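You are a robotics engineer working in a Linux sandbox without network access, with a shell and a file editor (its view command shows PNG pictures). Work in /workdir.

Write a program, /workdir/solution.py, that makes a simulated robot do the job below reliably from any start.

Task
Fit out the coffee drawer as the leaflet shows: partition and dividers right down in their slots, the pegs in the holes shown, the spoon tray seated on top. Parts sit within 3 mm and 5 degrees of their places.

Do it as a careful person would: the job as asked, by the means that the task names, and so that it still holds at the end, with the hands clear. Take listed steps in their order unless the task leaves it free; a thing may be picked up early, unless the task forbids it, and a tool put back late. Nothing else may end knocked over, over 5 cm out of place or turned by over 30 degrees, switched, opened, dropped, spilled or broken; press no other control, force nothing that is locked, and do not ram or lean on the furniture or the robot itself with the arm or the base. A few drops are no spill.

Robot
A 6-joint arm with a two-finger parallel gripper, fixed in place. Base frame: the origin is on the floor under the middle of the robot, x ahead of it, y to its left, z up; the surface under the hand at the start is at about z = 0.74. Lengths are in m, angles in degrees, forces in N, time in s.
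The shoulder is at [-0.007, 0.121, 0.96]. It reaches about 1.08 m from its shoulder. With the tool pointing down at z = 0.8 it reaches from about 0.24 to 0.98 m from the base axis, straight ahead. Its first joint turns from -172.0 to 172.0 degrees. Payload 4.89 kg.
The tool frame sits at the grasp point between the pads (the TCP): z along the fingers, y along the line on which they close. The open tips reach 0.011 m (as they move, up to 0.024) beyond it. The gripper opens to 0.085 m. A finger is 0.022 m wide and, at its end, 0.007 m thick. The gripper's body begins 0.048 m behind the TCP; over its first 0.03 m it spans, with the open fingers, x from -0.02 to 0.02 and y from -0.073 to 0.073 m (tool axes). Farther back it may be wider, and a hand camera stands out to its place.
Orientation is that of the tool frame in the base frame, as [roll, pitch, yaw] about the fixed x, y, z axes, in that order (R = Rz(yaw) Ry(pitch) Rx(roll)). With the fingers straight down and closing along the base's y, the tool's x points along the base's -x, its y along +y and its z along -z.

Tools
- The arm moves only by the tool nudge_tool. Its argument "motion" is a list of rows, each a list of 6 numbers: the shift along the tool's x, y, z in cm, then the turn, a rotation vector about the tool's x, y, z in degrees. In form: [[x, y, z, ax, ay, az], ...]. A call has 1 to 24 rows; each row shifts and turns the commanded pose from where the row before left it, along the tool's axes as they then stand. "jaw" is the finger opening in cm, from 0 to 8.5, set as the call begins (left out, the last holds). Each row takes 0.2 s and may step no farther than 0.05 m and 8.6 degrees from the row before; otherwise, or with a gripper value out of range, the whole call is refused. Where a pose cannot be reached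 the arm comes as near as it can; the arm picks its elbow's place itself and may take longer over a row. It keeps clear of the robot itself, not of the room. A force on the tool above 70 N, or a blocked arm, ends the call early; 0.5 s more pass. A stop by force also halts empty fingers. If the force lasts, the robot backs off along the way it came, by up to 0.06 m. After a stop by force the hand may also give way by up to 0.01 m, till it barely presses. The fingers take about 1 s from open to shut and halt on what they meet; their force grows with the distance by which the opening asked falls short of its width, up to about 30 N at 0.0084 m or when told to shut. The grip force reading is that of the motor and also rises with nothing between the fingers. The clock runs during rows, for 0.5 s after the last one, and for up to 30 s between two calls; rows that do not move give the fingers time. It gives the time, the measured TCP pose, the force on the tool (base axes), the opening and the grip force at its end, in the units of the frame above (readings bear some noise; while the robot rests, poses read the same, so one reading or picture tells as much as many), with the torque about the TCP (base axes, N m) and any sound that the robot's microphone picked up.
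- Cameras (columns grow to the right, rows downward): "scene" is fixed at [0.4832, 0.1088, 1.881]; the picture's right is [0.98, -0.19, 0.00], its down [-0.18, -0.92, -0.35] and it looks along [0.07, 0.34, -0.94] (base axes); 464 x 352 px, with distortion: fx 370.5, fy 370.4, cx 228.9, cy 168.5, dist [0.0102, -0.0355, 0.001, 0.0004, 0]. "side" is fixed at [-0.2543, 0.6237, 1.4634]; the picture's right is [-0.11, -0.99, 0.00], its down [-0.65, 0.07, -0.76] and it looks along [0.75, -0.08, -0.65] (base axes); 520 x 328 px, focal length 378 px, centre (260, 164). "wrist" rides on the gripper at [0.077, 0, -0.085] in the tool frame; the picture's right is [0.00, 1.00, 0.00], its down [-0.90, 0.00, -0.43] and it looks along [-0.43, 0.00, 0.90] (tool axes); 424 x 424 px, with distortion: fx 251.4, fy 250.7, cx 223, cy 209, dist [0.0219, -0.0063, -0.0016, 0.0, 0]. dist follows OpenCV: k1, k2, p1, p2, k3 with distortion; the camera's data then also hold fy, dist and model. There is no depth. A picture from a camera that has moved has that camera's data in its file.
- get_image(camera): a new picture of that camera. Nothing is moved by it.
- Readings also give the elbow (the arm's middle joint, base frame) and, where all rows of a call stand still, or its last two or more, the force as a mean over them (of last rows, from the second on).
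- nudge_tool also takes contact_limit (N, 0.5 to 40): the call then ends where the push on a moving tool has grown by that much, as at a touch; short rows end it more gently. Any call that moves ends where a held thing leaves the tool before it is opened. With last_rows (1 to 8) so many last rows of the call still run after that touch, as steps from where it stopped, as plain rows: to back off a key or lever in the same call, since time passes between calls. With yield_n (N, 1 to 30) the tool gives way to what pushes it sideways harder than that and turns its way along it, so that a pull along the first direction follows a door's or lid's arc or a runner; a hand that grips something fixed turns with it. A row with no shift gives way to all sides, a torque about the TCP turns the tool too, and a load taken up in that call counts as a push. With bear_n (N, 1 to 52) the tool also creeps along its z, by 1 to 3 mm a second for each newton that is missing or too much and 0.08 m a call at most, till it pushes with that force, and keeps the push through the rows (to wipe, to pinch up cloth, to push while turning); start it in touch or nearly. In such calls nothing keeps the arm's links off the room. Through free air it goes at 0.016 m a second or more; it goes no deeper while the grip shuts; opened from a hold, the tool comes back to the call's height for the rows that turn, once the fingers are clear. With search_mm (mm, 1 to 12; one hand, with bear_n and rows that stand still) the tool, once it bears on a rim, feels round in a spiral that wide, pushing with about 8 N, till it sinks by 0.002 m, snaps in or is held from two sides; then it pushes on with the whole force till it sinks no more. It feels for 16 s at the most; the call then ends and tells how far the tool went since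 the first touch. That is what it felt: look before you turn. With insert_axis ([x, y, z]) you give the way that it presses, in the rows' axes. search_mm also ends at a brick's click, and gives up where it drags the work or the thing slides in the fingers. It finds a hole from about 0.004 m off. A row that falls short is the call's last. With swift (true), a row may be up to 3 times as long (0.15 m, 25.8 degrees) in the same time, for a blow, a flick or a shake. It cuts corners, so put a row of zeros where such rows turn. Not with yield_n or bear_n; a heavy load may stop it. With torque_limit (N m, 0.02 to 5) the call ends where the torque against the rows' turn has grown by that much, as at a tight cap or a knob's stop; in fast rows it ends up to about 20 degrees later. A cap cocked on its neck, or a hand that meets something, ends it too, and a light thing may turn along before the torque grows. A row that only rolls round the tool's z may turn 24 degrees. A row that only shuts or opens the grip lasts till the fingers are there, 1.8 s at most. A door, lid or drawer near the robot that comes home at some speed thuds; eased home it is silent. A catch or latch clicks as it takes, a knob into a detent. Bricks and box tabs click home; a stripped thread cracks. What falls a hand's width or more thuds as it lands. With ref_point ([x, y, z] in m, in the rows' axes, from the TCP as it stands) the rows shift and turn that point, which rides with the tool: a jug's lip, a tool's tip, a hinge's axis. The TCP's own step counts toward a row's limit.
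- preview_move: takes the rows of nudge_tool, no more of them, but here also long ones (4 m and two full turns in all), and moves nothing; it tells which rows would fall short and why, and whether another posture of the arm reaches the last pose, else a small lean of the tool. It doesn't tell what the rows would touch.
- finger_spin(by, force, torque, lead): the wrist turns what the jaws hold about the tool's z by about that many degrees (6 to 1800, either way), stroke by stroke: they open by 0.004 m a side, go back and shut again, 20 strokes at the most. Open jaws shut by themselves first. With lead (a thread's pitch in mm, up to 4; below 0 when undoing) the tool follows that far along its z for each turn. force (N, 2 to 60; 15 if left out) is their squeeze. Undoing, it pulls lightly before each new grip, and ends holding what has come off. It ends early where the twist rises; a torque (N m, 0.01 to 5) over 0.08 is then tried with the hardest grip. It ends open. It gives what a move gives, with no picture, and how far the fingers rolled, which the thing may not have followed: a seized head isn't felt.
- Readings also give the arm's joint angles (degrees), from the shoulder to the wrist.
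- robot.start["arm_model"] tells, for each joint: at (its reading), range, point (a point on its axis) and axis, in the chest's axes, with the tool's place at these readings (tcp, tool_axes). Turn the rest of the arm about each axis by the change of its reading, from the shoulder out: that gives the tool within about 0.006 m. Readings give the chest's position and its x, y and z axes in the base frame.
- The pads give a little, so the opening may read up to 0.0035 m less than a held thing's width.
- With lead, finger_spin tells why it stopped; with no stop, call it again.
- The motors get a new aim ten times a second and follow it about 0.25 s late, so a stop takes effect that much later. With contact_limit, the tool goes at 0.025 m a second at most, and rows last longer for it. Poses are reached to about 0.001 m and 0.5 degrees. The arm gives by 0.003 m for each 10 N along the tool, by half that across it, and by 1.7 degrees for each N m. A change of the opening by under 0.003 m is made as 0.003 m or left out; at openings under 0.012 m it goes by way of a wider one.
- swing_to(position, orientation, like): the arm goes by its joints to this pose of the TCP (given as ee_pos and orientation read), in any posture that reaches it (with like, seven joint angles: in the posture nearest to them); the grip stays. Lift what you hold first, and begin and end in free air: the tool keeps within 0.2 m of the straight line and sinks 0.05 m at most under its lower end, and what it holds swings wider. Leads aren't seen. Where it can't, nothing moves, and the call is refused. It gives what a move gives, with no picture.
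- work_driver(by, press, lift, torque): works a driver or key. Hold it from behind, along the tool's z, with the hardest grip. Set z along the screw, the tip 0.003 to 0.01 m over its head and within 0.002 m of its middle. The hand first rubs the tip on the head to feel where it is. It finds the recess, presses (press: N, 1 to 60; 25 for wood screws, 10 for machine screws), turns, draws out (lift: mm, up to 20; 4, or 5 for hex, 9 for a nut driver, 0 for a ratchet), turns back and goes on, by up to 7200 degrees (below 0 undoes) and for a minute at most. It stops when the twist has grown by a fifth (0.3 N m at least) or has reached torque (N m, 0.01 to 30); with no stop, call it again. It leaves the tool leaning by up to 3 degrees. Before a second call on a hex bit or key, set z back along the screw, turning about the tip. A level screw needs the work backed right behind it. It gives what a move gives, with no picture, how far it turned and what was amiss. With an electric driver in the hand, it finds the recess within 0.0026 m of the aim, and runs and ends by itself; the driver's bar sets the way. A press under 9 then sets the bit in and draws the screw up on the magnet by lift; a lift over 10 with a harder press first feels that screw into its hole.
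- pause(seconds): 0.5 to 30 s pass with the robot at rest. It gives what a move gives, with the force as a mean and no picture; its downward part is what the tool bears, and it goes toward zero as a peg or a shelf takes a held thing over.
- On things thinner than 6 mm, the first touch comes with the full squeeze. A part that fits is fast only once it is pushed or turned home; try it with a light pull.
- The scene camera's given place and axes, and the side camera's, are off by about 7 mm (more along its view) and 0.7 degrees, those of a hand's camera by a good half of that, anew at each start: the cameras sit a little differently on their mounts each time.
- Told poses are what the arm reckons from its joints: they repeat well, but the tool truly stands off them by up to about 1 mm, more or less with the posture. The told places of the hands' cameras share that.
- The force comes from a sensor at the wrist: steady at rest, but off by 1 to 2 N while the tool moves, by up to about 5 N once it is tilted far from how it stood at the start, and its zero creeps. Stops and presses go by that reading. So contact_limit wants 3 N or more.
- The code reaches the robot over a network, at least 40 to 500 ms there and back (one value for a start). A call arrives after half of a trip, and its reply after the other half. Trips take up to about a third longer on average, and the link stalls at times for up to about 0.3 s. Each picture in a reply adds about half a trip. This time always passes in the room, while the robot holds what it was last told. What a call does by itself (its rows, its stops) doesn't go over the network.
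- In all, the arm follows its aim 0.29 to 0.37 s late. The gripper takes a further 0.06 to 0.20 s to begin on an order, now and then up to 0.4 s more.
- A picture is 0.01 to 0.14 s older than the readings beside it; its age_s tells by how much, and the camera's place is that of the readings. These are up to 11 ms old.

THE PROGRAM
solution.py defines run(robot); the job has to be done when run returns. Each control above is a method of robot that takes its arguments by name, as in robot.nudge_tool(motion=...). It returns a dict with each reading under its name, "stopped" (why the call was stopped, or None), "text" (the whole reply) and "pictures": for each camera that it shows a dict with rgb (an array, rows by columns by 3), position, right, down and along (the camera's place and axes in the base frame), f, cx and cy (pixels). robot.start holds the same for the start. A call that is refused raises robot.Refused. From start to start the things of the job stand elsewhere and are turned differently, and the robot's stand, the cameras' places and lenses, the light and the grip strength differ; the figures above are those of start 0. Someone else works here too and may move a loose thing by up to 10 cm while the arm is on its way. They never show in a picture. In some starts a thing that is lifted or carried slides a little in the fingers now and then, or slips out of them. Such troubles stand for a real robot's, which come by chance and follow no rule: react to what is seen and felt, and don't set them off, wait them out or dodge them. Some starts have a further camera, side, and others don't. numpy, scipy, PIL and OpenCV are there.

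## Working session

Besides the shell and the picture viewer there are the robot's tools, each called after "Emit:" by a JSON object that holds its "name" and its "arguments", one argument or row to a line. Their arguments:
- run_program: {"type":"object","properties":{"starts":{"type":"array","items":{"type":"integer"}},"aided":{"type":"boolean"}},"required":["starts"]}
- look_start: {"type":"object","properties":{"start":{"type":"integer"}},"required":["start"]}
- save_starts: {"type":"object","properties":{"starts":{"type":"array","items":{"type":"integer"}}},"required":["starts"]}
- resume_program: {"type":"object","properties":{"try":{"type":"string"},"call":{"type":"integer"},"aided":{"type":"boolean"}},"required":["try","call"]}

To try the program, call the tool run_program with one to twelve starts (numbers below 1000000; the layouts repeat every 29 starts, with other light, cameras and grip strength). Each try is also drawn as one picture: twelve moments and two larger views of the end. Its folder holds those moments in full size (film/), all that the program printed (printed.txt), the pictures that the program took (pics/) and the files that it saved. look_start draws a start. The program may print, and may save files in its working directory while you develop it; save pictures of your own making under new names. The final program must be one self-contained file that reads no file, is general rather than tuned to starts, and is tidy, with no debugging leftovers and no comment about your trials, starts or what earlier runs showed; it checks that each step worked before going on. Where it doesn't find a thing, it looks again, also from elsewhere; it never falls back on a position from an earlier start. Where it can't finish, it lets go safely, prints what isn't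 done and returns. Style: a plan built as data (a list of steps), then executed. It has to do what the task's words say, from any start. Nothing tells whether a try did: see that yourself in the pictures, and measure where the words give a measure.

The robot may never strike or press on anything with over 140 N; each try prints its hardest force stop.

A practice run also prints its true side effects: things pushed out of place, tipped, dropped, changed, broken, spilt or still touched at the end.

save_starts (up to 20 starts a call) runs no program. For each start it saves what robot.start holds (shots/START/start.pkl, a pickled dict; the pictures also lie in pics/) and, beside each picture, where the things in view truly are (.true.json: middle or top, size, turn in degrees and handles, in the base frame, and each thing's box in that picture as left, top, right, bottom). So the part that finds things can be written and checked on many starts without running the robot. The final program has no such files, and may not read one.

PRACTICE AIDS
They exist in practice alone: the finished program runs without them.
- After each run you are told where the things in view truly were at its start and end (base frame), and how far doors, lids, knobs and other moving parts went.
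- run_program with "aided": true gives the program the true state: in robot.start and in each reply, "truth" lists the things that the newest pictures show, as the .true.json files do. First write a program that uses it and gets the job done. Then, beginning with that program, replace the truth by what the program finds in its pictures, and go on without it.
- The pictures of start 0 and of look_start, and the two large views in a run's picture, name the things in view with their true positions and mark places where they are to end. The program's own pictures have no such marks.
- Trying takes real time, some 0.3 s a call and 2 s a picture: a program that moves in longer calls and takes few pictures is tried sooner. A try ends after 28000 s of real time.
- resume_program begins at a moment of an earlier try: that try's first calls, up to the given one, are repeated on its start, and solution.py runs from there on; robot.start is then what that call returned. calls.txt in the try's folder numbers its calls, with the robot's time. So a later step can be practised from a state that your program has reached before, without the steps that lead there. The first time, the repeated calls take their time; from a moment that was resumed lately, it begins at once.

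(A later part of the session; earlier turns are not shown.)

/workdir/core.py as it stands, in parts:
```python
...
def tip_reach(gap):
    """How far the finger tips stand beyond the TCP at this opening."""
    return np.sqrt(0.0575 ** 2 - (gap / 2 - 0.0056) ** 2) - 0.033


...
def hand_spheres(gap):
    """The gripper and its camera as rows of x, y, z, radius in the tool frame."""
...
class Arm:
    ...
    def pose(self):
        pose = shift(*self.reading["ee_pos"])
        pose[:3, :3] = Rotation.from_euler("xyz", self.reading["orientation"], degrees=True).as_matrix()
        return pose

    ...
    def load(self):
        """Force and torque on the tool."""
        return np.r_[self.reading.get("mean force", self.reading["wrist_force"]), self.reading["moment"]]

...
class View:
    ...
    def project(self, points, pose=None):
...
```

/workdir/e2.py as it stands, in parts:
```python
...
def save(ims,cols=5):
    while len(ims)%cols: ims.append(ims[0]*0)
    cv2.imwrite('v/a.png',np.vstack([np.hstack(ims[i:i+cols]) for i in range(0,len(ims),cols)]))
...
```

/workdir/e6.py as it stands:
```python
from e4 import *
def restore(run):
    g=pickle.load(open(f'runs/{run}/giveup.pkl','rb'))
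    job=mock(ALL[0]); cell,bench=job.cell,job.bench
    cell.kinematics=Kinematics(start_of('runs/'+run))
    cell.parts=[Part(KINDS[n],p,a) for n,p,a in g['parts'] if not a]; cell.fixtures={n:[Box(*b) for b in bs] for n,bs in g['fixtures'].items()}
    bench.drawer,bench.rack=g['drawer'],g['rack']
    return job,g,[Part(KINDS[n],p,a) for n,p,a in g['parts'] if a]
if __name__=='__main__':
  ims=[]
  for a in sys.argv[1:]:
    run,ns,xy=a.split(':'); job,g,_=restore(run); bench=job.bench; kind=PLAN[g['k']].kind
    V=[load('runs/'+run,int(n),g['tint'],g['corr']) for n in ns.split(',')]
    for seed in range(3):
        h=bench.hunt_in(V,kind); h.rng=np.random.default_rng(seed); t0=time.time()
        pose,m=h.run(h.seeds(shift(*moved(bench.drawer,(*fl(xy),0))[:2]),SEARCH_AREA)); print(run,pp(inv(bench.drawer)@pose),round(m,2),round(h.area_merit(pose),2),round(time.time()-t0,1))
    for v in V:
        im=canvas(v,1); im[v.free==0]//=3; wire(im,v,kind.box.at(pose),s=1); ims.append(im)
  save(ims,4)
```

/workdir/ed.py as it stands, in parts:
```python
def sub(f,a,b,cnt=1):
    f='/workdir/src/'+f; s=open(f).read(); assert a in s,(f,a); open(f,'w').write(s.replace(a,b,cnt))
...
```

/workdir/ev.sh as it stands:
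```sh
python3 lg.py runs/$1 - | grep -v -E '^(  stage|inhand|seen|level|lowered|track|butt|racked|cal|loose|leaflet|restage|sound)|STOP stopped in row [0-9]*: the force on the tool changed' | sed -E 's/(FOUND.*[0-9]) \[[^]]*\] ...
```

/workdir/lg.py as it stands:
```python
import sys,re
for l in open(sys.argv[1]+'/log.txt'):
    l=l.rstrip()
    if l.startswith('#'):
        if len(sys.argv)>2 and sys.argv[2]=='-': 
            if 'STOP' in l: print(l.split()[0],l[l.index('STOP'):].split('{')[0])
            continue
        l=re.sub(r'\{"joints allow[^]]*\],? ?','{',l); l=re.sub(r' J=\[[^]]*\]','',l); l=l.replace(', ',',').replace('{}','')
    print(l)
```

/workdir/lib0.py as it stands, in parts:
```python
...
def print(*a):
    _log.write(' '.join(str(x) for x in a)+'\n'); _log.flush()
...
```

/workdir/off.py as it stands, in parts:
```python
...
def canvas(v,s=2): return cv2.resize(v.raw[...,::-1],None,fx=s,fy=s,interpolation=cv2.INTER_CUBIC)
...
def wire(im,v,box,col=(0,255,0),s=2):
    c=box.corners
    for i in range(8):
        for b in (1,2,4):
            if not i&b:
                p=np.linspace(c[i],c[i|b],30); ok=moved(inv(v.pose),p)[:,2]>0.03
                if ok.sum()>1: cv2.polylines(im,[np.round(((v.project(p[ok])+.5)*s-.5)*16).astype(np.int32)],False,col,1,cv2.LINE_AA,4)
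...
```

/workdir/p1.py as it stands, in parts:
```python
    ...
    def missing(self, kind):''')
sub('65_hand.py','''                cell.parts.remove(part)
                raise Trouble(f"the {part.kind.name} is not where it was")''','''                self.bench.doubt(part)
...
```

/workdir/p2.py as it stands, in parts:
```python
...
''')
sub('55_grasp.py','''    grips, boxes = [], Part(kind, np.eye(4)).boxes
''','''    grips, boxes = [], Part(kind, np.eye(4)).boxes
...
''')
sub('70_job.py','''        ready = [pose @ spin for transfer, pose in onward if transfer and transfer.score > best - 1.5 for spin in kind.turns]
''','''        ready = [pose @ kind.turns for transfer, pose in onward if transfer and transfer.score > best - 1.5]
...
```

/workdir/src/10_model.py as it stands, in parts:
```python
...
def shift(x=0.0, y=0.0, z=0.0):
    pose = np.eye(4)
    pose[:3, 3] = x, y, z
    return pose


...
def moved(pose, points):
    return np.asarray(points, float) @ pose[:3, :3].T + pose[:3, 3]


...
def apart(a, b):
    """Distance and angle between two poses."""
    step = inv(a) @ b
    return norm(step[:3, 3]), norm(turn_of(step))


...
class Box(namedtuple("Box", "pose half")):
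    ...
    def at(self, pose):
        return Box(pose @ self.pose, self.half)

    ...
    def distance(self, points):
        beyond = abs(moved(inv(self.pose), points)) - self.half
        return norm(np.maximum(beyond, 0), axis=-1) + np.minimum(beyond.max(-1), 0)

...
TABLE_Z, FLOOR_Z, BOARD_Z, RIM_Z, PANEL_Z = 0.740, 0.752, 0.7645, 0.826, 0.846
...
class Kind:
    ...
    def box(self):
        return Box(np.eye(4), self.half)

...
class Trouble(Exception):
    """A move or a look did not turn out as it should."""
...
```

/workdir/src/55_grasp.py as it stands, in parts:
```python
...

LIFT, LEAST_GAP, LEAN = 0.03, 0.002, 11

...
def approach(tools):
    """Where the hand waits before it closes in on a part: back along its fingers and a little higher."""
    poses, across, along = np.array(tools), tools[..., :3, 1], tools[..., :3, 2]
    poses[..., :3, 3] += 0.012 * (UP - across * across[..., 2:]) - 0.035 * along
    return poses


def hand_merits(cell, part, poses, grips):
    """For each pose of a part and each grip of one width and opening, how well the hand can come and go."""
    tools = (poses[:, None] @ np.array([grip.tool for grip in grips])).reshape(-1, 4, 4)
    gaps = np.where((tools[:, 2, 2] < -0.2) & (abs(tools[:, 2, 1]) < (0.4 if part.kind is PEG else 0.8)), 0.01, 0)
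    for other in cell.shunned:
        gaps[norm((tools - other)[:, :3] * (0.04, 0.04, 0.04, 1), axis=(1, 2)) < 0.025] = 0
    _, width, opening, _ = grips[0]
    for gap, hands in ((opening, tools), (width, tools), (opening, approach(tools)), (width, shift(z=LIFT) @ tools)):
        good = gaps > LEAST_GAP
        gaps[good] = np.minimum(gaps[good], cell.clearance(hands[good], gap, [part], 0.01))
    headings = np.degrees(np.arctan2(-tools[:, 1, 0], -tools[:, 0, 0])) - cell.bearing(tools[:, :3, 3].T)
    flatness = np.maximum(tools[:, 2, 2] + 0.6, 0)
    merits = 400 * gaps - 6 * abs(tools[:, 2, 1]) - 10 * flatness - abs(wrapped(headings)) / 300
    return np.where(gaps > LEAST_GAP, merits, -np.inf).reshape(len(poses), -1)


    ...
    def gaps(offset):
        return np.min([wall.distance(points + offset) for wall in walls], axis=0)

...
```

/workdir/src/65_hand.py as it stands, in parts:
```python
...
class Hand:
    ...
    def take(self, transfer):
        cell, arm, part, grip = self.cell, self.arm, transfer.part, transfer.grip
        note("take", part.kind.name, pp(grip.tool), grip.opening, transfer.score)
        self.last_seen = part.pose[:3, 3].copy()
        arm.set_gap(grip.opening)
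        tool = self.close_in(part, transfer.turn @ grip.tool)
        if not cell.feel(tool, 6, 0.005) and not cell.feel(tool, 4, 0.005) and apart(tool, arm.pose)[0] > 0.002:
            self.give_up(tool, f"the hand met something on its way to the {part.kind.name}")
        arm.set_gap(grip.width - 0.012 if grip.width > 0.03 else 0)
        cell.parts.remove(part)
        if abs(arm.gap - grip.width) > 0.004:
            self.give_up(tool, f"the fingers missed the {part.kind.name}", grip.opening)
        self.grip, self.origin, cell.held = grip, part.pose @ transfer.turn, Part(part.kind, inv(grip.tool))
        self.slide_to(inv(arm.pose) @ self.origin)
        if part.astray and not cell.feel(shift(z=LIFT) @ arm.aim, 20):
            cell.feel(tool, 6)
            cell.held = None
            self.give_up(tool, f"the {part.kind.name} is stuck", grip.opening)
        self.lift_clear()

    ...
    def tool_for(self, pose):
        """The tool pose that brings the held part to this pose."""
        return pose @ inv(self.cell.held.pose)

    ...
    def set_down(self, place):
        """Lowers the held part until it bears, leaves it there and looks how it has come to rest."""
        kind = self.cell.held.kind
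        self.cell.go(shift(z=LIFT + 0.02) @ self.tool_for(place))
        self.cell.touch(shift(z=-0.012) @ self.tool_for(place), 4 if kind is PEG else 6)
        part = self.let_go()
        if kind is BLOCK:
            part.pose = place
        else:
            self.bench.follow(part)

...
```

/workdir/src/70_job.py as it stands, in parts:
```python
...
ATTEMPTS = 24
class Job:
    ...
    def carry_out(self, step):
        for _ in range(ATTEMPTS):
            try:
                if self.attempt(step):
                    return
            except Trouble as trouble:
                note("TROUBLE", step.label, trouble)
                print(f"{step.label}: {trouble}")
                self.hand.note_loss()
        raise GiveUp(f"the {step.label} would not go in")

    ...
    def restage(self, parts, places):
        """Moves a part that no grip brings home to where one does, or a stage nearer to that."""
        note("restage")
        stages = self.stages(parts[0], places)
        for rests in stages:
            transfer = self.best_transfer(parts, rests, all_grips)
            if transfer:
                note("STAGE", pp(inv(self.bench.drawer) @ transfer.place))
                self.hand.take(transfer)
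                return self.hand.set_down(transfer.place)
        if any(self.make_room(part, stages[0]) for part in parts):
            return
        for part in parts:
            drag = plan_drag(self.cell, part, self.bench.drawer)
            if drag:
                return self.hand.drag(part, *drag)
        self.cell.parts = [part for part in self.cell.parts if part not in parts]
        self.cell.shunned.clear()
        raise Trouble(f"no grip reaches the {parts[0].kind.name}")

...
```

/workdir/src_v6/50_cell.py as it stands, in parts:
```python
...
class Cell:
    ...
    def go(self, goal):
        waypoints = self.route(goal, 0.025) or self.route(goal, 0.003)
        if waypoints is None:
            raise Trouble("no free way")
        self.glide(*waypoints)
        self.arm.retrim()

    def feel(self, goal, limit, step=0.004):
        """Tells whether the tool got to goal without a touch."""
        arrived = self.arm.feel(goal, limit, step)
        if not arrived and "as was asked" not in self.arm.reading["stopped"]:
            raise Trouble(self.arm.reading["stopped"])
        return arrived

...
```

Emit:
{"name": "run_program", "arguments": {
  "starts": [39,46,47],
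  "aided": true
}}

```text
start 39: the program ran to its end; ended at 1889 s after 750 calls; force stops 0; side effects: none; picture: runs/031_start39/film.png
truly, at the start (base frame, m): coffee drawer middle [0.584, 0.493, 0.793], turned -37.0 degrees; drawer partition middle [0.318, 0.602, 0.781], turned 57.0 degrees; long divider middle [0.287, 0.621, 0.771], turned 57.0 degrees; long divider middle [0.257, 0.641, 0.771], turned 57.0 degrees; cross divider middle [0.227, 0.661, 0.771], turned 57.0 degrees; cross divider middle [0.197, 0.68, 0.771], turned 57.0 degrees; cross divider middle [0.167, 0.7, 0.771], turned 57.0 degrees; saucer peg middle [0.658, 0.133, 0.774], turned -23.0 degrees; saucer peg middle [0.8, 0.311, 0.783], turned -35.0 degrees; saucer peg middle [0.831, 0.355, 0.783], turned -35.0 degrees; saucer peg middle [0.918, 0.445, 0.774], turned 22.0 degrees; spoon tray middle [0.836, 0.124, 0.754], turned -124.0 degrees; slotted divider holder middle [0.242, 0.651, 0.75], turned -33.0 degrees
truly, at the end (base frame, m): coffee drawer middle [0.584, 0.493, 0.793], turned -37.0 degrees; drawer partition middle [0.601, 0.516, 0.787], turned 53.0 degrees; long divider middle [0.548, 0.554, 0.777], turned 53.0 degrees; long divider middle [0.502, 0.589, 0.777], turned 53.0 degrees; cross divider middle [0.525, 0.572, 0.777], turned -37.0 degrees; cross divider middle [0.556, 0.613, 0.777], turned -37.0 degrees; cross divider middle [0.494, 0.53, 0.777], turned -37.0 degrees; saucer peg middle [0.741, 0.469, 0.787], turned -38.0 degrees; saucer peg middle [0.683, 0.392, 0.787], turned 79.0 degrees; saucer peg middle [0.664, 0.527, 0.787], turned -50.0 degrees; saucer peg middle [0.606, 0.45, 0.787], turned 160.0 degrees; spoon tray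 middle [0.525, 0.571, 0.808], turned -37.0 degrees; slotted divider holder middle [0.242, 0.651, 0.75], turned -33.0 degrees
right long divider: practice drop: the held thing left the tool
left long divider: practice drop: the held thing left the tool
middle cross divider: practice drop: the held thing left the tool
front cross divider: practice drop: the held thing left the tool
back left peg: practice drop: the held thing left the tool
front left peg: practice drop: the held thing left the tool
spoon tray: practice drop: the held thing left the tool
The drawer is fitted out.

start 46: the program ran to its end; ended at 1345 s after 569 calls; force stops 0; side effects: none; picture: runs/031_start46/film.png
truly, at the start (base frame, m): coffee drawer middle [0.513, 0.422, 0.793], turned -37.0 degrees; drawer partition middle [0.227, 0.543, 0.781], turned 21.0 degrees; long divider middle [0.214, 0.577, 0.771], turned 21.0 degrees; long divider middle [0.201, 0.611, 0.771], turned 21.0 degrees; cross divider middle [0.188, 0.644, 0.771], turned 21.0 degrees; cross divider middle [0.175, 0.678, 0.771], turned 21.0 degrees; cross divider middle [0.162, 0.712, 0.771], turned 21.0 degrees; saucer peg middle [0.541, 0.09, 0.774], turned 17.0 degrees; saucer peg middle [0.75, 0.257, 0.783], turned -34.0 degrees; saucer peg middle [0.828, 0.267, 0.751], turned -125.0 degrees; saucer peg middle [0.867, 0.374, 0.774], turned -2.0 degrees; spoon tray middle [0.789, 0.119, 0.754], turned 130.0 degrees; slotted divider holder middle [0.195, 0.627, 0.75], turned -69.0 degrees
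truly, at the end (base frame, m): coffee drawer middle [0.513, 0.422, 0.793], turned -37.0 degrees; drawer partition middle [0.529, 0.444, 0.787], turned 53.0 degrees; long divider middle [0.478, 0.483, 0.777], turned 53.0 degrees; long divider middle [0.431, 0.519, 0.777], turned 53.0 degrees; cross divider middle [0.454, 0.501, 0.777], turned -37.0 degrees; cross divider middle [0.271, 0.526, 0.755], turned 24.0 degrees; cross divider middle [0.162, 0.712, 0.771], turned 21.0 degrees; saucer peg middle [0.541, 0.09, 0.774], turned 17.0 degrees; saucer peg middle [0.75, 0.257, 0.783], turned -34.0 degrees; saucer peg middle [0.828, 0.267, 0.751], turned -125.0 degrees; saucer peg middle [0.867, 0.374, 0.774], turned -2.0 degrees; spoon tray middle [0.789, 0.119, 0.754], turned 130.0 degrees; drilled peg block middle [0.766, 0.279, 0.75], turned -34.0 degrees
partition: stopped in row 4: the held thing left the tool; the commanded pose is now the measured one
left long divider: practice drop: the held thing left the tool
back cross divider: practice drop: the held thing left the tool
back cross divider: the hand met something on its way to the cross divider
back cross divider: the hand met something on its way to the cross divider
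back cross divider: the hand met something on its way to the cross divider
back cross divider: the hand met something on its way to the cross divider
back cross divider: no free way
back cross divider: no free way
back cross divider: no free way
back cross divider: no free way
back cross divider: no free way
back cross divider: no free way
back cross divider: no free way
back cross divider: no free way
back cross divider: no free way
back cross divider: no free way
back cross divider: no free way
back cross divider: no free way
back cross divider: no free way
back cross divider: no free way
back cross divider: no free way
back cross divider: no free way
back cross divider: no free way
back cross divider: no free way
back cross divider: no free way
Stopped: the back cross divider would not go in
Not done: back cross divider, front cross divider, back left peg, back right peg, front left peg, front right peg, spoon tray

start 47: the program ran to its end; ended at 2294 s after 947 calls; force stops 0; side effects: none; picture: runs/031_start47/film.png
truly, at the start (base frame, m): coffee drawer middle [0.564, 0.478, 0.793], turned -39.0 degrees; drawer partition middle [0.395, 0.698, 0.781], turned 58.0 degrees; long divider middle [0.364, 0.717, 0.771], turned 58.0 degrees; long divider middle [0.334, 0.736, 0.771], turned 58.0 degrees; cross divider middle [0.303, 0.755, 0.771], turned 58.0 degrees; cross divider middle [0.272, 0.774, 0.771], turned 58.0 degrees; cross divider middle [0.242, 0.793, 0.771], turned 58.0 degrees; saucer peg middle [0.743, 0.273, 0.774], turned 7.0 degrees; saucer peg middle [0.859, 0.377, 0.783], turned -40.0 degrees; saucer peg middle [0.893, 0.419, 0.783], turned -40.0 degrees; saucer peg middle [0.911, 0.365, 0.774], turned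 128.0 degrees; spoon tray middle [0.93, 0.203, 0.754], turned -87.0 degrees
truly, at the end (base frame, m): coffee drawer middle [0.563, 0.477, 0.793], turned -39.0 degrees; drawer partition middle [0.581, 0.499, 0.787], turned -129.0 degrees; long divider middle [0.53, 0.54, 0.777], turned 51.0 degrees; long divider middle [0.484, 0.576, 0.777], turned 51.0 degrees; cross divider middle [0.507, 0.558, 0.777], turned -39.0 degrees; cross divider middle [0.539, 0.599, 0.777], turned 141.0 degrees; cross divider middle [0.475, 0.517, 0.777], turned -39.0 degrees; saucer peg middle [0.645, 0.509, 0.787], turned -47.0 degrees; saucer peg middle [0.72, 0.449, 0.787], turned -70.0 degrees; saucer peg middle [0.585, 0.434, 0.787], turned 95.0 degrees; saucer peg middle [0.66, 0.374, 0.787], turned 52.0 degrees; spoon tray middle [0.508, 0.558, 0.808], turned -39.0 degrees
partition: practice drop: the held thing left the tool
right long divider: the long divider is not where it was
right long divider: practice drop: the held thing left the tool
back cross divider: practice drop: the held thing left the tool
front cross divider: practice drop: the held thing left the tool
back left peg: practice drop: the held thing left the tool
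front right peg: practice drop: the held thing left the tool
The drawer is fitted out.
```

```bash
cd /workdir; sh ev.sh 031_start46 200 | sed -n '/STEP back cross/,$p' | head -36; python3 lg.py runs/031_start46 | sed -n '/LOST cross/,$p' | grep -E 'contact_limit|image|take|TROUBLE' | cut -c1-150 | sed -n 9,36p
```

```text
STEP back cross divider
take cross divider [-0.8, 0.0, 29.4] [0.0, 180.0, 0.0] 0.02 9.5063
DROP
TROUBLE back cross divider practice drop: the held thing left the tool
LOST cross divider [-260.0, -104.1, 907.6] [-0.11, 0.09, 13.16]
verify back cross divider [0.0, 5.4, -0.0] [-0.59, 0.67, 0.22] 0.0969 66
NOT SEATED
rack [-467.0, -55.0, 0.0] [0.0, 0.0, 60.0] 0.5257
HUNT cross divider [-348.0, -88.8, 754.4] [-68.81, 115.49, -68.53] 0.7486 True
FOUND cross divider [-348.5, -89.4, 754.3] [-67.47, 114.12, -69.63] 0.7208
STAGE [40.0, -145.6, 827.7] [-8.64, -89.7, 8.64]
take cross divider [16.2, -21.5, 0.0] [45.48, -97.52, -97.52] 0.072 -5.1972
TROUBLE back cross divider the hand met something on its way to the cross divider
STAGE [40.0, -145.6, 827.7] [-8.64, -89.7, 8.64]
take cross divider [45.9, -21.8, 0.0] [29.58, -110.4, -110.4] 0.072 -5.4441
TROUBLE back cross divider the hand met something on its way to the cross divider
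STAGE [70.0, -145.6, 827.7] [121.5, -11.7, -121.5]
take cross divider [-16.2, 21.5, -0.0] [-45.48, 97.52, -97.52] 0.072 -5.4958
TROUBLE back cross divider the hand met something on its way to the cross divider
STAGE [70.0, -145.6, 827.7] [121.5, -11.7, -121.5]
take cross divider [-45.9, 21.8, -0.0] [-29.58, 110.4, -110.4] 0.072 -5.6679
TROUBLE back cross divider the hand met something on its way to the cross divider
STAGE [-220.0, -145.6, 827.7] [-8.64, 89.7, -8.64]
take cross divider [-69.2, 20.0, -0.0] [-45.48, 97.52, -97.52] 0.06 -10.1119
TROUBLE back cross divider no free way
STAGE [-220.0, -145.6, 827.7] [-8.64, 89.7, -8.64]
take cross divider [-69.2, 20.0, -0.0] [-45.48, 97.52, -97.52] 0.06 -10.1119
TROUBLE back cross divider no free way
STAGE [-220.0, -145.6, 827.7] [-8.64, 89.7, -8.64]
take cross divider [-69.2, 20.0, -0.0] [-45.48, 97.52, -97.52] 0.06 -10.1119
TROUBLE back cross divider no free way
STAGE [-220.0, -145.6, 827.7] [-8.64, 89.7, -8.64]
take cross divider [-69.2, 20.0, -0.0] [-45.48, 97.52, -97.52] 0.06 -10.1119
TROUBLE back cross divider no free way
STAGE [-220.0, -145.6, 827.7] [-8.64, 89.7, -8.64]
take cross divider [-69.2, 20.0, -0.0] [-45.48, 97.52, -97.52] 0.06 -10.1119
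#438 image wrist
#440 image wrist
#442 image wrist
#444 image wrist
#447 image wrist
#449 image wrist
#451 image wrist
#453 image wrist
#455 image wrist
take cross divider [16.2, -21.5, 0.0] [45.48, -97.52, -97.52] 0.072 -5.1972
#459 nudge rows=12 {'contact_limit': 6} t=1112.2 p=[0.2596,0.5092,0.7753] o=[-141.8,-42.9,-4.5] F=[-0.2,0.0,1.8] M=[0.03,-0.03,0.11] gap=0.072 g=0.0 S
#460 nudge rows=4 {'contact_limit': 4} t=1113.7 p=[0.26,0.5093,0.7752] o=[-141.8,-42.9,-4.5] F=[0.2,0.1,2.0] M=[0.03,0.01,0.13] gap=0.072 g=0.1 STOP s
TROUBLE back cross divider the hand met something on its way to the cross divider
#465 image wrist
take cross divider [45.9, -21.8, 0.0] [29.58, -110.4, -110.4] 0.072 -5.4441
#469 nudge rows=12 {'contact_limit': 6} t=1144.3 p=[0.233,0.4968,0.776] o=[-149.3,-26.1,8.9] F=[-0.3,-0.1,1.6] M=[0.06,-0.02,0.07] gap=0.072 g=0.0 STO
#470 nudge rows=4 {'contact_limit': 4} t=1145.6 p=[0.233,0.4967,0.7759] o=[-149.3,-26.1,8.9] F=[0.2,-0.4,2.2] M=[0.06,0.03,0.1] gap=0.072 g=0.0 STOP s
TROUBLE back cross divider the hand met something on its way to the cross divider
#475 image wrist
take cross divider [-16.2, 21.5, -0.0] [-45.48, 97.52, -97.52] 0.072 -5.4958
#479 nudge rows=12 {'contact_limit': 6} t=1173.6 p=[0.259,0.5099,0.7757] o=[141.2,42.6,175.6] F=[1.8,0.3,3.0] M=[0.01,-0.01,0.21] gap=0.072 g=0.0 STOP
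#480 nudge rows=4 {'contact_limit': 4} t=1175.1 p=[0.2593,0.5098,0.7755] o=[141.3,42.5,175.6] F=[0.3,0.1,2.0] M=[0.02,-0.02,0.12] gap=0.072 g=0.0 STOP
TROUBLE back cross divider the hand met something on its way to the cross divider
#485 image wrist
take cross divider [-45.9, 21.8, -0.0] [-29.58, 110.4, -110.4] 0.072 -5.6679
#488 nudge rows=12 {'contact_limit': 6} t=1197.9 p=[0.2325,0.4973,0.776] o=[149.3,26.1,-170.5] F=[-0.2,0.2,1.5] M=[0.05,-0.05,0.08] gap=0.072 g=0.1 ST
#489 nudge rows=4 {'contact_limit': 4} t=1199.2 p=[0.2325,0.4973,0.776] o=[149.3,26.1,-170.5] F=[0.1,-0.2,1.5] M=[0.08,-0.02,0.09] gap=0.072 g=0.2 STO
TROUBLE back cross divider the hand met something on its way to the cross divider
```

```bash
cd /workdir && cat > q.py <<'EOF'
from e6 import *
run='031_start46'
job,g,A=restore(run); dr=job.bench.drawer; part=A[0]; cell=job.cell
ims=[]
for n in (449,451,453):
    v=load('runs/'+run,n,g['tint'],g['corr']); im=canvas(v,3); wire(im,v,part.kind.box.at(part.pose),s=3)
    for b in cell.fixtures['rails']+cell.fixtures['rack']: wire(im,v,b,(255,0,255),3)
    c=np.clip(v.project(part.pose[:3,3])*3,280,1272-280).astype(int); ims.append(im[c[1]-280:c[1]+280,c[0]-280:c[0]+280])
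save(ims,3)
for p,o in (([0.26,0.5093,0.7752],[-141.8,-42.9,-4.5]),([0.233,0.4967,0.7759],[-149.3,-26.1,8.9])):
    T=shift(*p); T[:3,:3]=Rotation.from_euler('xyz',o,degrees=True).as_matrix()
    S=hand_spheres(0.072); P=moved(T,S[:,:3])
    for name,bs in [*cell.fixtures.items(),('part',part.boxes)]:
        for b in bs:
            d=b.distance(P)-S[:,3]
            if d.min()<0.012: print(name,(d.min()*1000).round(1),(S[d.argmin()]*1000).round(),(moved(inv(g['rack']),P[d.argmin()])*1000).round())
    print('table',((P[:,2]-S[:,3]).min()-TABLE_Z)*1000, 'tips in part frame',(moved(inv(part.pose)@T,[(0,s*0.04,tip_reach(0.072)) for s in (-1,1)])*1000).round(1))
EOF
python3 q.py
```

```text
drawer 7.0 [ 12.  44. -29.   8.] [  -1. -183.  780.]
part 11.5 [ -8. -40.  12.   4.] [ 17. -90. 781.]
table 1.1573750198857757 tips in part frame [[  4.4 -13.4 -39. ]
 [  4.7 -14.2  41. ]]
part 11.5 [ -8. -40.  12.   4.] [-17. -91. 781.]
table 1.0518959302657782 tips in part frame [[ 38.3 -10.8 -38.8]
 [ 38.7 -11.   41.2]]
```

View /workdir/v/a.png

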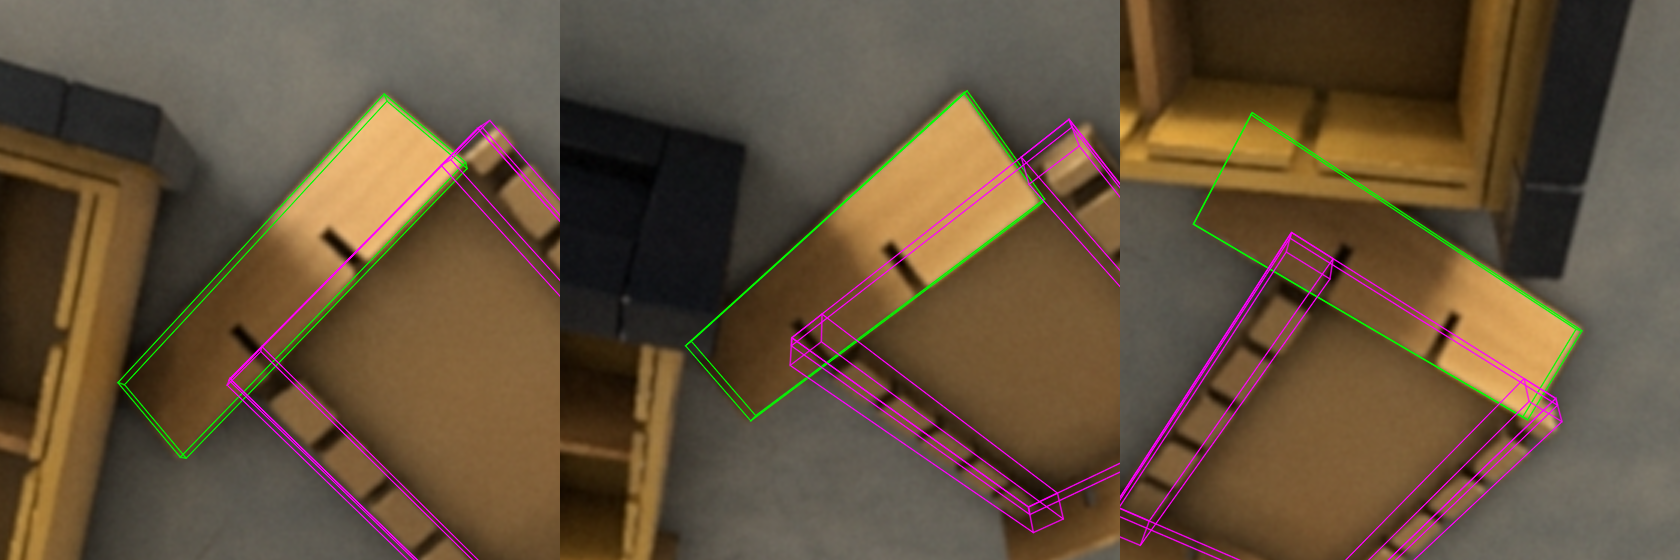

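```bash
cd /workdir && cat > p.py <<'EOF'
from ed import *
sub('50_cell.py','''        if waypoints is None:
            raise Trouble("no free way")''','''        if waypoints is None:
            self.shunned.append(goal)
            raise Trouble("there is no free way")''')
sub('55_grasp.py','''    for other in cell.shunned:
        gaps[norm((tools - other)[:, :3] * (0.04, 0.04, 0.04, 1), axis=(1, 2)) < 0.025] = 0
''','''    for other, hands in product(cell.shunned, (tools, approach(tools), shift(z=WAIT) @ tools)):
        gaps[norm((hands - other)[:, :3] * (0.04, 0.04, 0.04, 1), axis=(1, 2)) < 0.02] = 0
''')
sub('55_grasp.py','LIFT, LEAST_GAP, LEAN = 0.03, 0.002, 11','LIFT, WAIT, LEAST_GAP, LEAN = 0.03, 0.05, 0.002, 11')
sub('65_hand.py','shift(z=LIFT + 0.02) @ self.tool_for(place)','shift(z=WAIT) @ self.tool_for(place)')
sub('65_hand.py','''        if not cell.feel(tool, 6, 0.005) and not cell.feel(tool, 4, 0.005) and apart(tool, arm.pose)[0] > 0.002:
''','''        arrived = cell.feel(tool, 6, 0.005) or cell.feel(tool, 4, 0.005)
        if not arrived and apart(tool, arm.pose)[0] > (0.005 if part.astray else 0.002):
''')
sub('70_job.py','''        for _ in range(ATTEMPTS):
            try:''','''        for count in range(ATTEMPTS):
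            if count % 8 == 0:
                self.cell.shunned.clear()
            try:''')
sub('70_job.py','''        self.cell.shunned.clear()
        raise Trouble(f"no grip''','''        raise Trouble(f"no grip''')
EOF
python3 p.py; python3 build.py devhead.py x_drop.py x2.py; python3 lint.py; sh ev.sh 031_start47 200 | grep -v -E '^verify|^rack' | head -40
```

```text
unknown attrs ['SIGNS']
unused ['_b', '_time'] []
STEP partition
take partition [-20.0, 0.0, 33.5] [0.0, 180.0, 0.0] 0.023 10.5541
DROP
TROUBLE partition practice drop: the held thing left the tool
LOST partition [-281.6, 0.5, 905.6] [-0.16, -0.16, 90.26]
NOT SEATED
HUNT partition [-294.1, 8.5, 775.0] [0.01, 0.27, 90.96] 0.7947 True
FOUND partition [-295.2, 8.3, 775.7] [1.28, 1.01, 91.3] 0.8528
DRAG partition [-295.2, 8.3, 834.9] [-127.28, 127.28, 0.0] [-0.0312, 0.025, 0.0]
FOUND partition [-320.9, -20.6, 759.7] [-51.73, -54.92, 78.64] 0.5346
DRAG partition [-320.9, -20.6, 788.7] [-0.0, 180.0, 0.0] [-0.1002, -0.1248, 0.0]
FOUND partition [-325.3, -11.7, 758.1] [-49.33, -52.76, 82.86] 0.8574
DRAG partition [-330.3, -11.7, 787.3] [-0.0, 180.0, 0.0] [0.1002, 0.1248, 0.0]
FOUND partition [-323.3, -9.4, 758.0] [-50.06, -51.95, 79.75] 0.8417
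DRAG partition [-318.3, -9.4, 787.2] [-0.0, 180.0, 0.0] [0.025, 0.0312, 0.0]
FOUND partition [-322.3, 29.3, 757.3] [-52.29, -54.22, 79.97] 0.8137
DRAG partition [-322.3, 29.3, 786.4] [-0.0, 180.0, 0.0] [0.0107, 0.0692, 0.0]
FOUND partition [-356.3, 88.9, 757.7] [-50.41, -57.75, 86.7] 0.9317
DRAG partition [-356.3, 88.9, 786.8] [-0.0, 180.0, 0.0] [0.0438, 0.0546, 0.0]
FOUND partition [-354.5, 158.1, 755.1] [-51.6, -62.88, 86.34] 0.947
DRAG partition [-367.6, 155.4, 788.3] [-0.0, 180.0, 0.0] [-0.1002, -0.1248, 0.0]
FOUND partition [-348.6, 22.7, 746.0] [-64.43, -76.12, 76.25] 0.8645
DRAG partition [-308.8, -15.3, 773.2] [-0.0, 180.0, 0.0] [-0.1491, -0.058, 0.0]
FOUND partition [-401.4, -104.6, 745.1] [-58.55, 82.35, -82.61] 0.9231
STAGE [-220.0, -143.4, 846.9] [-8.64, -89.7, 8.64]
take partition [8.2, -16.2, 0.0] [29.58, -110.4, -110.4] 0.085 1.3989
FOUND partition [-220.8, -141.5, 846.0] [-10.47, -89.55, 10.61] 0.8553
STAGE [-200.0, -280.0, 775.0] [0.0, 0.0, 90.0]
take partition [38.2, 0.0, 36.8] [-0.0, -140.0, -0.0] 0.031 4.496
FOUND partition [-200.0, -279.5, 775.6] [-0.03, 0.11, 90.22] 0.9731
take partition [-20.0, 0.0, 33.5] [0.0, 180.0, 0.0] 0.023 10.564
STEP right long divider
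take long divider [-20.0, 0.0, 23.4] [0.0, 180.0, 0.0] 0.02 10.5627
TROUBLE right long divider the long divider is not where it was
take long divider [-20.0, 0.0, 23.4] [0.0, 180.0, 0.0] 0.02 10.5051
DROP
TROUBLE right long divider practice drop: the held thing left the tool
LOST long divider [-281.9, -0.3, 880.8] [-0.0, 0.0, 90.16]
NOT SEATED
HUNT long divider [-282.4, -0.3, 850.4] [0.56, -0.79, -89.78] 0.7958 True
```

Emit:
{"name": "run_program", "arguments": {
  "starts": [46,48,49,50],
  "aided": true
}}

```text
start 46: the program ran to its end; ended at 1873 s after 762 calls; force stops 0; side effects: none; picture: runs/032_start46/film.png
truly, at the start (base frame, m): coffee drawer middle [0.513, 0.422, 0.793], turned -37.0 degrees; drawer partition middle [0.227, 0.543, 0.781], turned 21.0 degrees; long divider middle [0.214, 0.577, 0.771], turned 21.0 degrees; long divider middle [0.201, 0.611, 0.771], turned 21.0 degrees; cross divider middle [0.188, 0.644, 0.771], turned 21.0 degrees; cross divider middle [0.175, 0.678, 0.771], turned 21.0 degrees; cross divider middle [0.162, 0.712, 0.771], turned 21.0 degrees; saucer peg middle [0.541, 0.09, 0.774], turned 17.0 degrees; saucer peg middle [0.75, 0.257, 0.783], turned -34.0 degrees; saucer peg middle [0.828, 0.267, 0.751], turned -125.0 degrees; saucer peg middle [0.867, 0.374, 0.774], turned -2.0 degrees; spoon tray middle [0.789, 0.119, 0.754], turned 130.0 degrees; slotted divider holder middle [0.195, 0.627, 0.75], turned -69.0 degrees
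truly, at the end (base frame, m): coffee drawer middle [0.513, 0.423, 0.793], turned -37.0 degrees; drawer partition middle [0.53, 0.445, 0.787], turned 53.0 degrees; long divider middle [0.478, 0.483, 0.777], turned 53.0 degrees; long divider middle [0.431, 0.519, 0.777], turned -127.0 degrees; cross divider middle [0.455, 0.501, 0.777], turned -37.0 degrees; cross divider middle [0.486, 0.542, 0.777], turned 143.0 degrees; cross divider middle [0.162, 0.707, 0.785], turned 17.0 degrees; saucer peg middle [0.541, 0.09, 0.774], turned 17.0 degrees; saucer peg middle [0.75, 0.257, 0.783], turned -34.0 degrees; saucer peg middle [0.828, 0.267, 0.751], turned -125.0 degrees; saucer peg middle [0.867, 0.374, 0.774], turned -2.0 degrees; spoon tray middle [0.789, 0.119, 0.754], turned 130.0 degrees; slotted divider holder middle [0.186, 0.627, 0.75], turned -72.0 degrees
left long divider: practice drop: the held thing left the tool
left long divider: there is no free way
left long divider: there is no free way
left long divider: there is no free way
left long divider: there is no free way
left long divider: there is no free way
left long divider: there is no free way
left long divider: there is no free way
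left long divider: there is no free way
left long divider: there is no free way
left long divider: there is no free way
middle cross divider: stopped in row 3: the held thing left the tool; the commanded pose is now the measured one
back cross divider: stopped in row 3: the held thing left the tool; the commanded pose is now the measured one
back cross divider: practice drop: the held thing left the tool
Stopped: row 1 steps farther than a row can; nothing moved
Not done: front cross divider, back left peg, back right peg, front left peg, front right peg, spoon tray

start 48: the program ran to its end; ended at 1270 s after 553 calls; force stops 0; side effects: none; picture: runs/032_start48/film.png
truly, at the start (base frame, m): coffee drawer middle [0.557, 0.469, 0.793], turned -47.0 degrees; drawer partition middle [0.317, 0.605, 0.781], turned 54.0 degrees; long divider middle [0.288, 0.626, 0.771], turned 54.0 degrees; long divider middle [0.258, 0.647, 0.771], turned 54.0 degrees; cross divider middle [0.229, 0.668, 0.771], turned 54.0 degrees; cross divider middle [0.2, 0.689, 0.771], turned 54.0 degrees; cross divider middle [0.171, 0.71, 0.771], turned 54.0 degrees; saucer peg middle [0.766, 0.16, 0.774], turned -137.0 degrees; saucer peg middle [0.766, 0.295, 0.783], turned -37.0 degrees; saucer peg middle [0.84, 0.319, 0.774], turned -25.0 degrees; saucer peg middle [0.913, 0.508, 0.774], turned 173.0 degrees; spoon tray middle [0.948, 0.255, 0.754], turned 87.0 degrees
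truly, at the end (base frame, m): coffee drawer middle [0.556, 0.467, 0.793], turned -47.0 degrees; drawer partition middle [0.577, 0.487, 0.787], turned 43.0 degrees; long divider middle [0.532, 0.534, 0.777], turned 43.0 degrees; long divider middle [0.492, 0.577, 0.777], turned 43.0 degrees; cross divider middle [0.512, 0.555, 0.777], turned -47.0 degrees; cross divider middle [0.55, 0.59, 0.777], turned -47.0 degrees; cross divider middle [0.475, 0.52, 0.777], turned -47.0 degrees; saucer peg middle [0.642, 0.487, 0.787], turned -152.0 degrees; saucer peg middle [0.707, 0.416, 0.787], turned -90.0 degrees; saucer peg middle [0.571, 0.421, 0.787], turned 130.0 degrees; saucer peg middle [0.636, 0.351, 0.787], turned -12.0 degrees; spoon tray middle [0.513, 0.556, 0.808], turned 133.0 degrees; slotted divider holder middle [0.244, 0.657, 0.75], turned -36.0 degrees
right long divider: practice drop: the held thing left the tool
back right peg: practice drop: the held thing left the tool
front left peg: practice drop: the held thing left the tool
front right peg: practice drop: the held thing left the tool
The drawer is fitted out.

start 49: the program ran to its end; ended at 3436 s after 1222 calls; force stops 0; side effects: none; picture: runs/032_start49/film.png
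truly, at the start (base frame, m): coffee drawer middle [0.513, 0.427, 0.793], turned -40.0 degrees; drawer partition middle [0.203, 0.495, 0.781], turned 33.0 degrees; long divider middle [0.183, 0.525, 0.771], turned 33.0 degrees; long divider middle [0.164, 0.555, 0.771], turned 33.0 degrees; cross divider middle [0.144, 0.586, 0.771], turned 33.0 degrees; cross divider middle [0.125, 0.616, 0.771], turned 33.0 degrees; cross divider middle [0.105, 0.646, 0.771], turned 33.0 degrees; saucer peg middle [0.655, 0.109, 0.774], turned 120.0 degrees; saucer peg middle [0.789, 0.201, 0.774], turned 70.0 degrees; saucer peg middle [0.75, 0.281, 0.783], turned -37.0 degrees; saucer peg middle [0.816, 0.247, 0.774], turned -138.0 degrees; spoon tray middle [0.795, 0.041, 0.754], turned -74.0 degrees; slotted divider holder middle [0.154, 0.571, 0.75], turned -57.0 degrees; leaflet middle [0.681, 0.645, 0.949], turned -37.0 degrees
truly, at the end (base frame, m): coffee drawer middle [0.513, 0.427, 0.793], turned -40.0 degrees; drawer partition middle [0.531, 0.449, 0.787], turned 50.0 degrees; long divider middle [0.482, 0.491, 0.777], turned 50.0 degrees; long divider middle [0.437, 0.529, 0.777], turned -130.0 degrees; cross divider middle [0.325, 0.343, 0.743], turned -69.0 degrees; cross divider middle [0.103, 0.601, 0.771], turned 15.0 degrees; cross divider middle [0.094, 0.636, 0.771], turned 15.0 degrees; saucer peg middle [0.655, 0.109, 0.774], turned 120.0 degrees; saucer peg middle [0.789, 0.201, 0.774], turned 70.0 degrees; saucer peg middle [0.75, 0.281, 0.783], turned -37.0 degrees; saucer peg middle [0.816, 0.247, 0.774], turned -138.0 degrees; spoon tray middle [0.795, 0.041, 0.754], turned -74.0 degrees; drilled peg block middle [0.734, 0.259, 0.75], turned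 -37.0 degrees
partition: practice drop: the held thing left the tool
left long divider: practice drop: the held thing left the tool
left long divider: the fingers missed the long divider
left long divider: the fingers missed the long divider
left long divider: the hand met something on its way to the long divider
left long divider: the fingers missed the long divider
middle cross divider: practice drop: the held thing left the tool
middle cross divider: the fingers missed the cross divider
middle cross divider: no grip reaches the cross divider
middle cross divider: no grip reaches the cross divider
middle cross divider: no grip reaches the cross divider
middle cross divider: no grip reaches the cross divider
middle cross divider: no grip reaches the cross divider
middle cross divider: no grip reaches the cross divider
middle cross divider: no grip reaches the cross divider
middle cross divider: no grip reaches the cross divider
middle cross divider: no grip reaches the cross divider
middle cross divider: no grip reaches the cross divider
middle cross divider: no grip reaches the cross divider
middle cross divider: no grip reaches the cross divider
Stopped: the middle cross divider would not go in
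Not done: middle cross divider, back cross divider, front cross divider, back left peg, back right peg, front left peg, front right peg, spoon tray

start 50: the program ran to its end; ended at 1669 s after 725 calls; force stops 0; side effects: none; picture: runs/032_start50/film.png
truly, at the start (base frame, m): coffee drawer middle [0.548, 0.387, 0.793], turned -37.0 degrees; drawer partition middle [0.308, 0.561, 0.781], turned 80.0 degrees; long divider middle [0.272, 0.567, 0.771], turned 80.0 degrees; long divider middle [0.237, 0.573, 0.771], turned 80.0 degrees; cross divider middle [0.202, 0.58, 0.771], turned 80.0 degrees; cross divider middle [0.166, 0.586, 0.771], turned 80.0 degrees; cross divider middle [0.131, 0.592, 0.771], turned 80.0 degrees; saucer peg middle [0.651, 0.036, 0.774], turned -100.0 degrees; saucer peg middle [0.767, 0.167, 0.783], turned -48.0 degrees; saucer peg middle [0.808, 0.202, 0.783], turned -48.0 degrees; saucer peg middle [0.759, 0.244, 0.774], turned 136.0 degrees; spoon tray middle [0.858, 0.111, 0.754], turned 136.0 degrees; slotted divider holder middle [0.219, 0.577, 0.75], turned -10.0 degrees; leaflet middle [0.716, 0.61, 0.949], turned -37.0 degrees
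truly, at the end (base frame, m): coffee drawer middle [0.548, 0.388, 0.793], turned -37.0 degrees; drawer partition middle [0.565, 0.41, 0.787], turned 53.0 degrees; long divider middle [0.513, 0.448, 0.777], turned 53.0 degrees; long divider middle [0.466, 0.484, 0.777], turned 53.0 degrees; cross divider middle [0.49, 0.466, 0.777], turned -37.0 degrees; cross divider middle [0.521, 0.507, 0.777], turned -37.0 degrees; cross divider middle [0.458, 0.425, 0.777], turned -37.0 degrees; saucer peg middle [0.706, 0.364, 0.787], turned -115.0 degrees; saucer peg middle [0.571, 0.345, 0.787], turned -67.0 degrees; saucer peg middle [0.648, 0.287, 0.787], turned -62.0 degrees; saucer peg middle [0.629, 0.422, 0.787], turned 68.0 degrees; spoon tray middle [0.489, 0.465, 0.808], turned 143.0 degrees; slotted divider holder middle [0.22, 0.577, 0.75], turned -10.0 degrees; leaflet middle [0.716, 0.61, 0.949], turned -37.0 degrees
partition: practice drop: the held thing left the tool
left long divider: practice drop: the held thing left the tool
middle cross divider: practice drop: the held thing left the tool
back cross divider: practice drop: the held thing left the tool
front cross divider: practice drop: the held thing left the tool
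back left peg: practice drop: the held thing left the tool
back right peg: practice drop: the held thing left the tool
front left peg: practice drop: the held thing left the tool
front left peg: stopped in row 3: the held thing left the tool; the commanded pose is now the measured one
front right peg: practice drop: the held thing left the tool
The drawer is fitted out.
```

```bash
cd /workdir; sh ev.sh 032_start46 300 | sed -n '/STEP left long/,/verify left long divider.* 0\.[6-9]/p' | cut -c1-120 | head -24; echo ...; python3 lg.py runs/032_start46 | tail -22 | cut -c1-220
```

```text
STEP left long divider
take long divider [-20.0, 0.0, 23.4] [0.0, 180.0, 0.0] 0.02 10.4037
DROP
TROUBLE left long divider practice drop: the held thing left the tool
LOST long divider [-281.2, -0.1, 896.1] [0.31, 0.0, 90.24]
verify left long divider [2.2, -3.0, -2.5] [0.3, 0.42, -1.44] 0.0422 35
NOT SEATED
rack [-470.0, -55.0, 0.0] [0.0, 0.0, 58.0] 0.7606
HUNT long divider [-303.8, -16.7, 767.1] [1.54, 1.3, 86.45] 0.7733 True
FOUND long divider [-302.5, -15.9, 765.4] [-0.3, -0.23, 86.16] 0.8061
DRAG long divider [-302.5, -15.9, 814.6] [0.0, 180.0, -0.0] [-0.032, 0.024, 0.0]
FOUND long divider [-319.4, -15.8, 754.9] [-50.21, -48.61, 77.81] 0.8035
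DRAG long divider [-324.4, -15.8, 782.4] [0.0, 180.0, -0.0] [-0.0962, -0.1279, 0.0]
FOUND long divider [-322.7, -134.8, 744.4] [-69.57, -66.12, 67.16] 0.9097
STAGE [70.0, -141.9, 846.6] [-8.64, 89.7, -8.64]
take long divider [-33.1, -21.8, 0.0] [29.58, 110.4, 110.4] 0.072 0.4097
TROUBLE left long divider there is no free way
PUT BACK
FOUND long divider [-323.0, -134.2, 744.4] [-70.92, -67.08, 66.53] 0.917
STAGE [40.0, -141.9, 846.6] [-8.64, 89.7, -8.64]
take long divider [-33.1, -21.8, 0.0] [29.58, 110.4, 110.4] 0.072 0.4001
TROUBLE left long divider there is no free way
PUT BACK
FOUND long divider [-323.1, -134.4, 744.5] [-71.37, -67.86, 65.21] 0.8993
...
#744 image wrist
#745 nudge rows=16  t=1838.8 p=[0.4224,0.4817,1.0636] o=[-179.9,-8.0,-126.9] F=[-1.5,-0.2,-1.3] M=[-0.02,-0.2,0.0] gap=0.0848 g=0.1  
#746 image wrist
#747 nudge rows=11  t=1842.5 p=[0.1727,0.4457,1.0255] o=[179.9,24.9,-157.0] F=[-0.2,0.0,-1.1] M=[0.06,-0.09,0.0] gap=0.0848 g=0.2  
#748 image wrist
#749 nudge rows=10  t=1846.0 p=[0.2468,0.6358,1.0633] o=[-180.0,-8.2,-126.8] F=[-1.8,-0.3,-1.2] M=[0.02,-0.23,0.0] gap=0.0848 g=0.0  
#750 image wrist
#751 nudge rows=15  t=1850.6 p=[0.1261,0.6547,1.0301] o=[-180.0,15.1,163.0] F=[-0.8,-0.2,-0.9] M=[0.02,-0.13,0.0] gap=0.0848 g=0.1  
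#752 image wrist
take cross divider [-0.8, 0.0, 29.4] [0.0, 180.0, 0.0] 0.02 9.2733
#753 nudge rows=1 {'jaw': 2.0} t=1853.2 p=[0.1262,0.6547,1.0301] o=[-180.0,15.1,163.0] F=[-0.9,0.0,-0.7] M=[0.01,-0.14,0.0] gap=0.02 g=0.0  {'mean force': [-0.63,0.22,-1.06],"joints allow a turn about the tool's z of": [
#754 nudge rows=14  t=1856.9 p=[0.1583,0.7133,0.8475] o=[179.9,0.0,-162.4] F=[-1.2,0.1,-0.9] M=[0.0,-0.16,-0.02] gap=0.02 g=0.2  
#755 image wrist
seen cross divider [-0.1, -0.2, 0.0] [0.0, 0.0, 0.15] 1.0 343
#756 nudge rows=13 {'contact_limit': 6} t=1860.9 p=[0.1586,0.7123,0.8] o=[179.9,0.0,-162.4] F=[-1.4,-0.2,-0.7] M=[0.03,-0.19,-0.01] gap=0.02 g=0.1  {'mean force': [-1.26,0.04,-0.73],"joints allow a turn about the tool's 
#757 nudge rows=1 {'jaw': 0.0} t=1862.7 p=[0.1586,0.7123,0.8001] o=[179.9,0.0,-162.4] F=[-1.7,0.1,-0.6] M=[-0.05,-0.19,0.0] gap=0.0059 g=34.1  {'mean force': [-1.38,0.04,-0.67],"joints allow a turn about the tool's z of"
#758 nudge rows=3  t=1864.3 p=[0.1586,0.7122,0.8302] o=[179.9,0.0,-162.4] F=[-1.2,0.2,-1.8] M=[-0.03,-0.15,-0.02] gap=0.0059 g=33.7  
#759 nudge rows=11  t=1866.8 p=[0.196,0.6587,0.9157] o=[179.9,0.0,-171.8] F=[-0.9,0.5,-1.3] M=[-0.07,-0.12,-0.02] gap=0.0 g=27.8 STOP stopped in row 8: the held thing left the tool; the commanded pose is now the measured
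Stopped: row 1 steps farther than a row can; nothing moved
#760 nudge rows=3  t=1868.6 p=[0.1958,0.6589,0.9156] o=[180.0,0.0,-171.8] F=[-1.2,0.5,-1.1] M=[-0.08,-0.16,-0.01] gap=0.0 g=28.6  {'mean force': [-1.23,0.6,-1.25],"joints allow a turn about the tool's z of": [110.0,-230.
LOST cross divider [-486.9, -28.7, 886.5] [-0.0, 0.0, 45.14]
#761 nudge rows=15  t=1872.7 p=[0.1562,0.4705,1.0305] o=[-179.9,0.2,-101.7] F=[-1.0,0.2,-1.2] M=[-0.03,-0.13,-0.01] gap=0.0 g=28.3  
```

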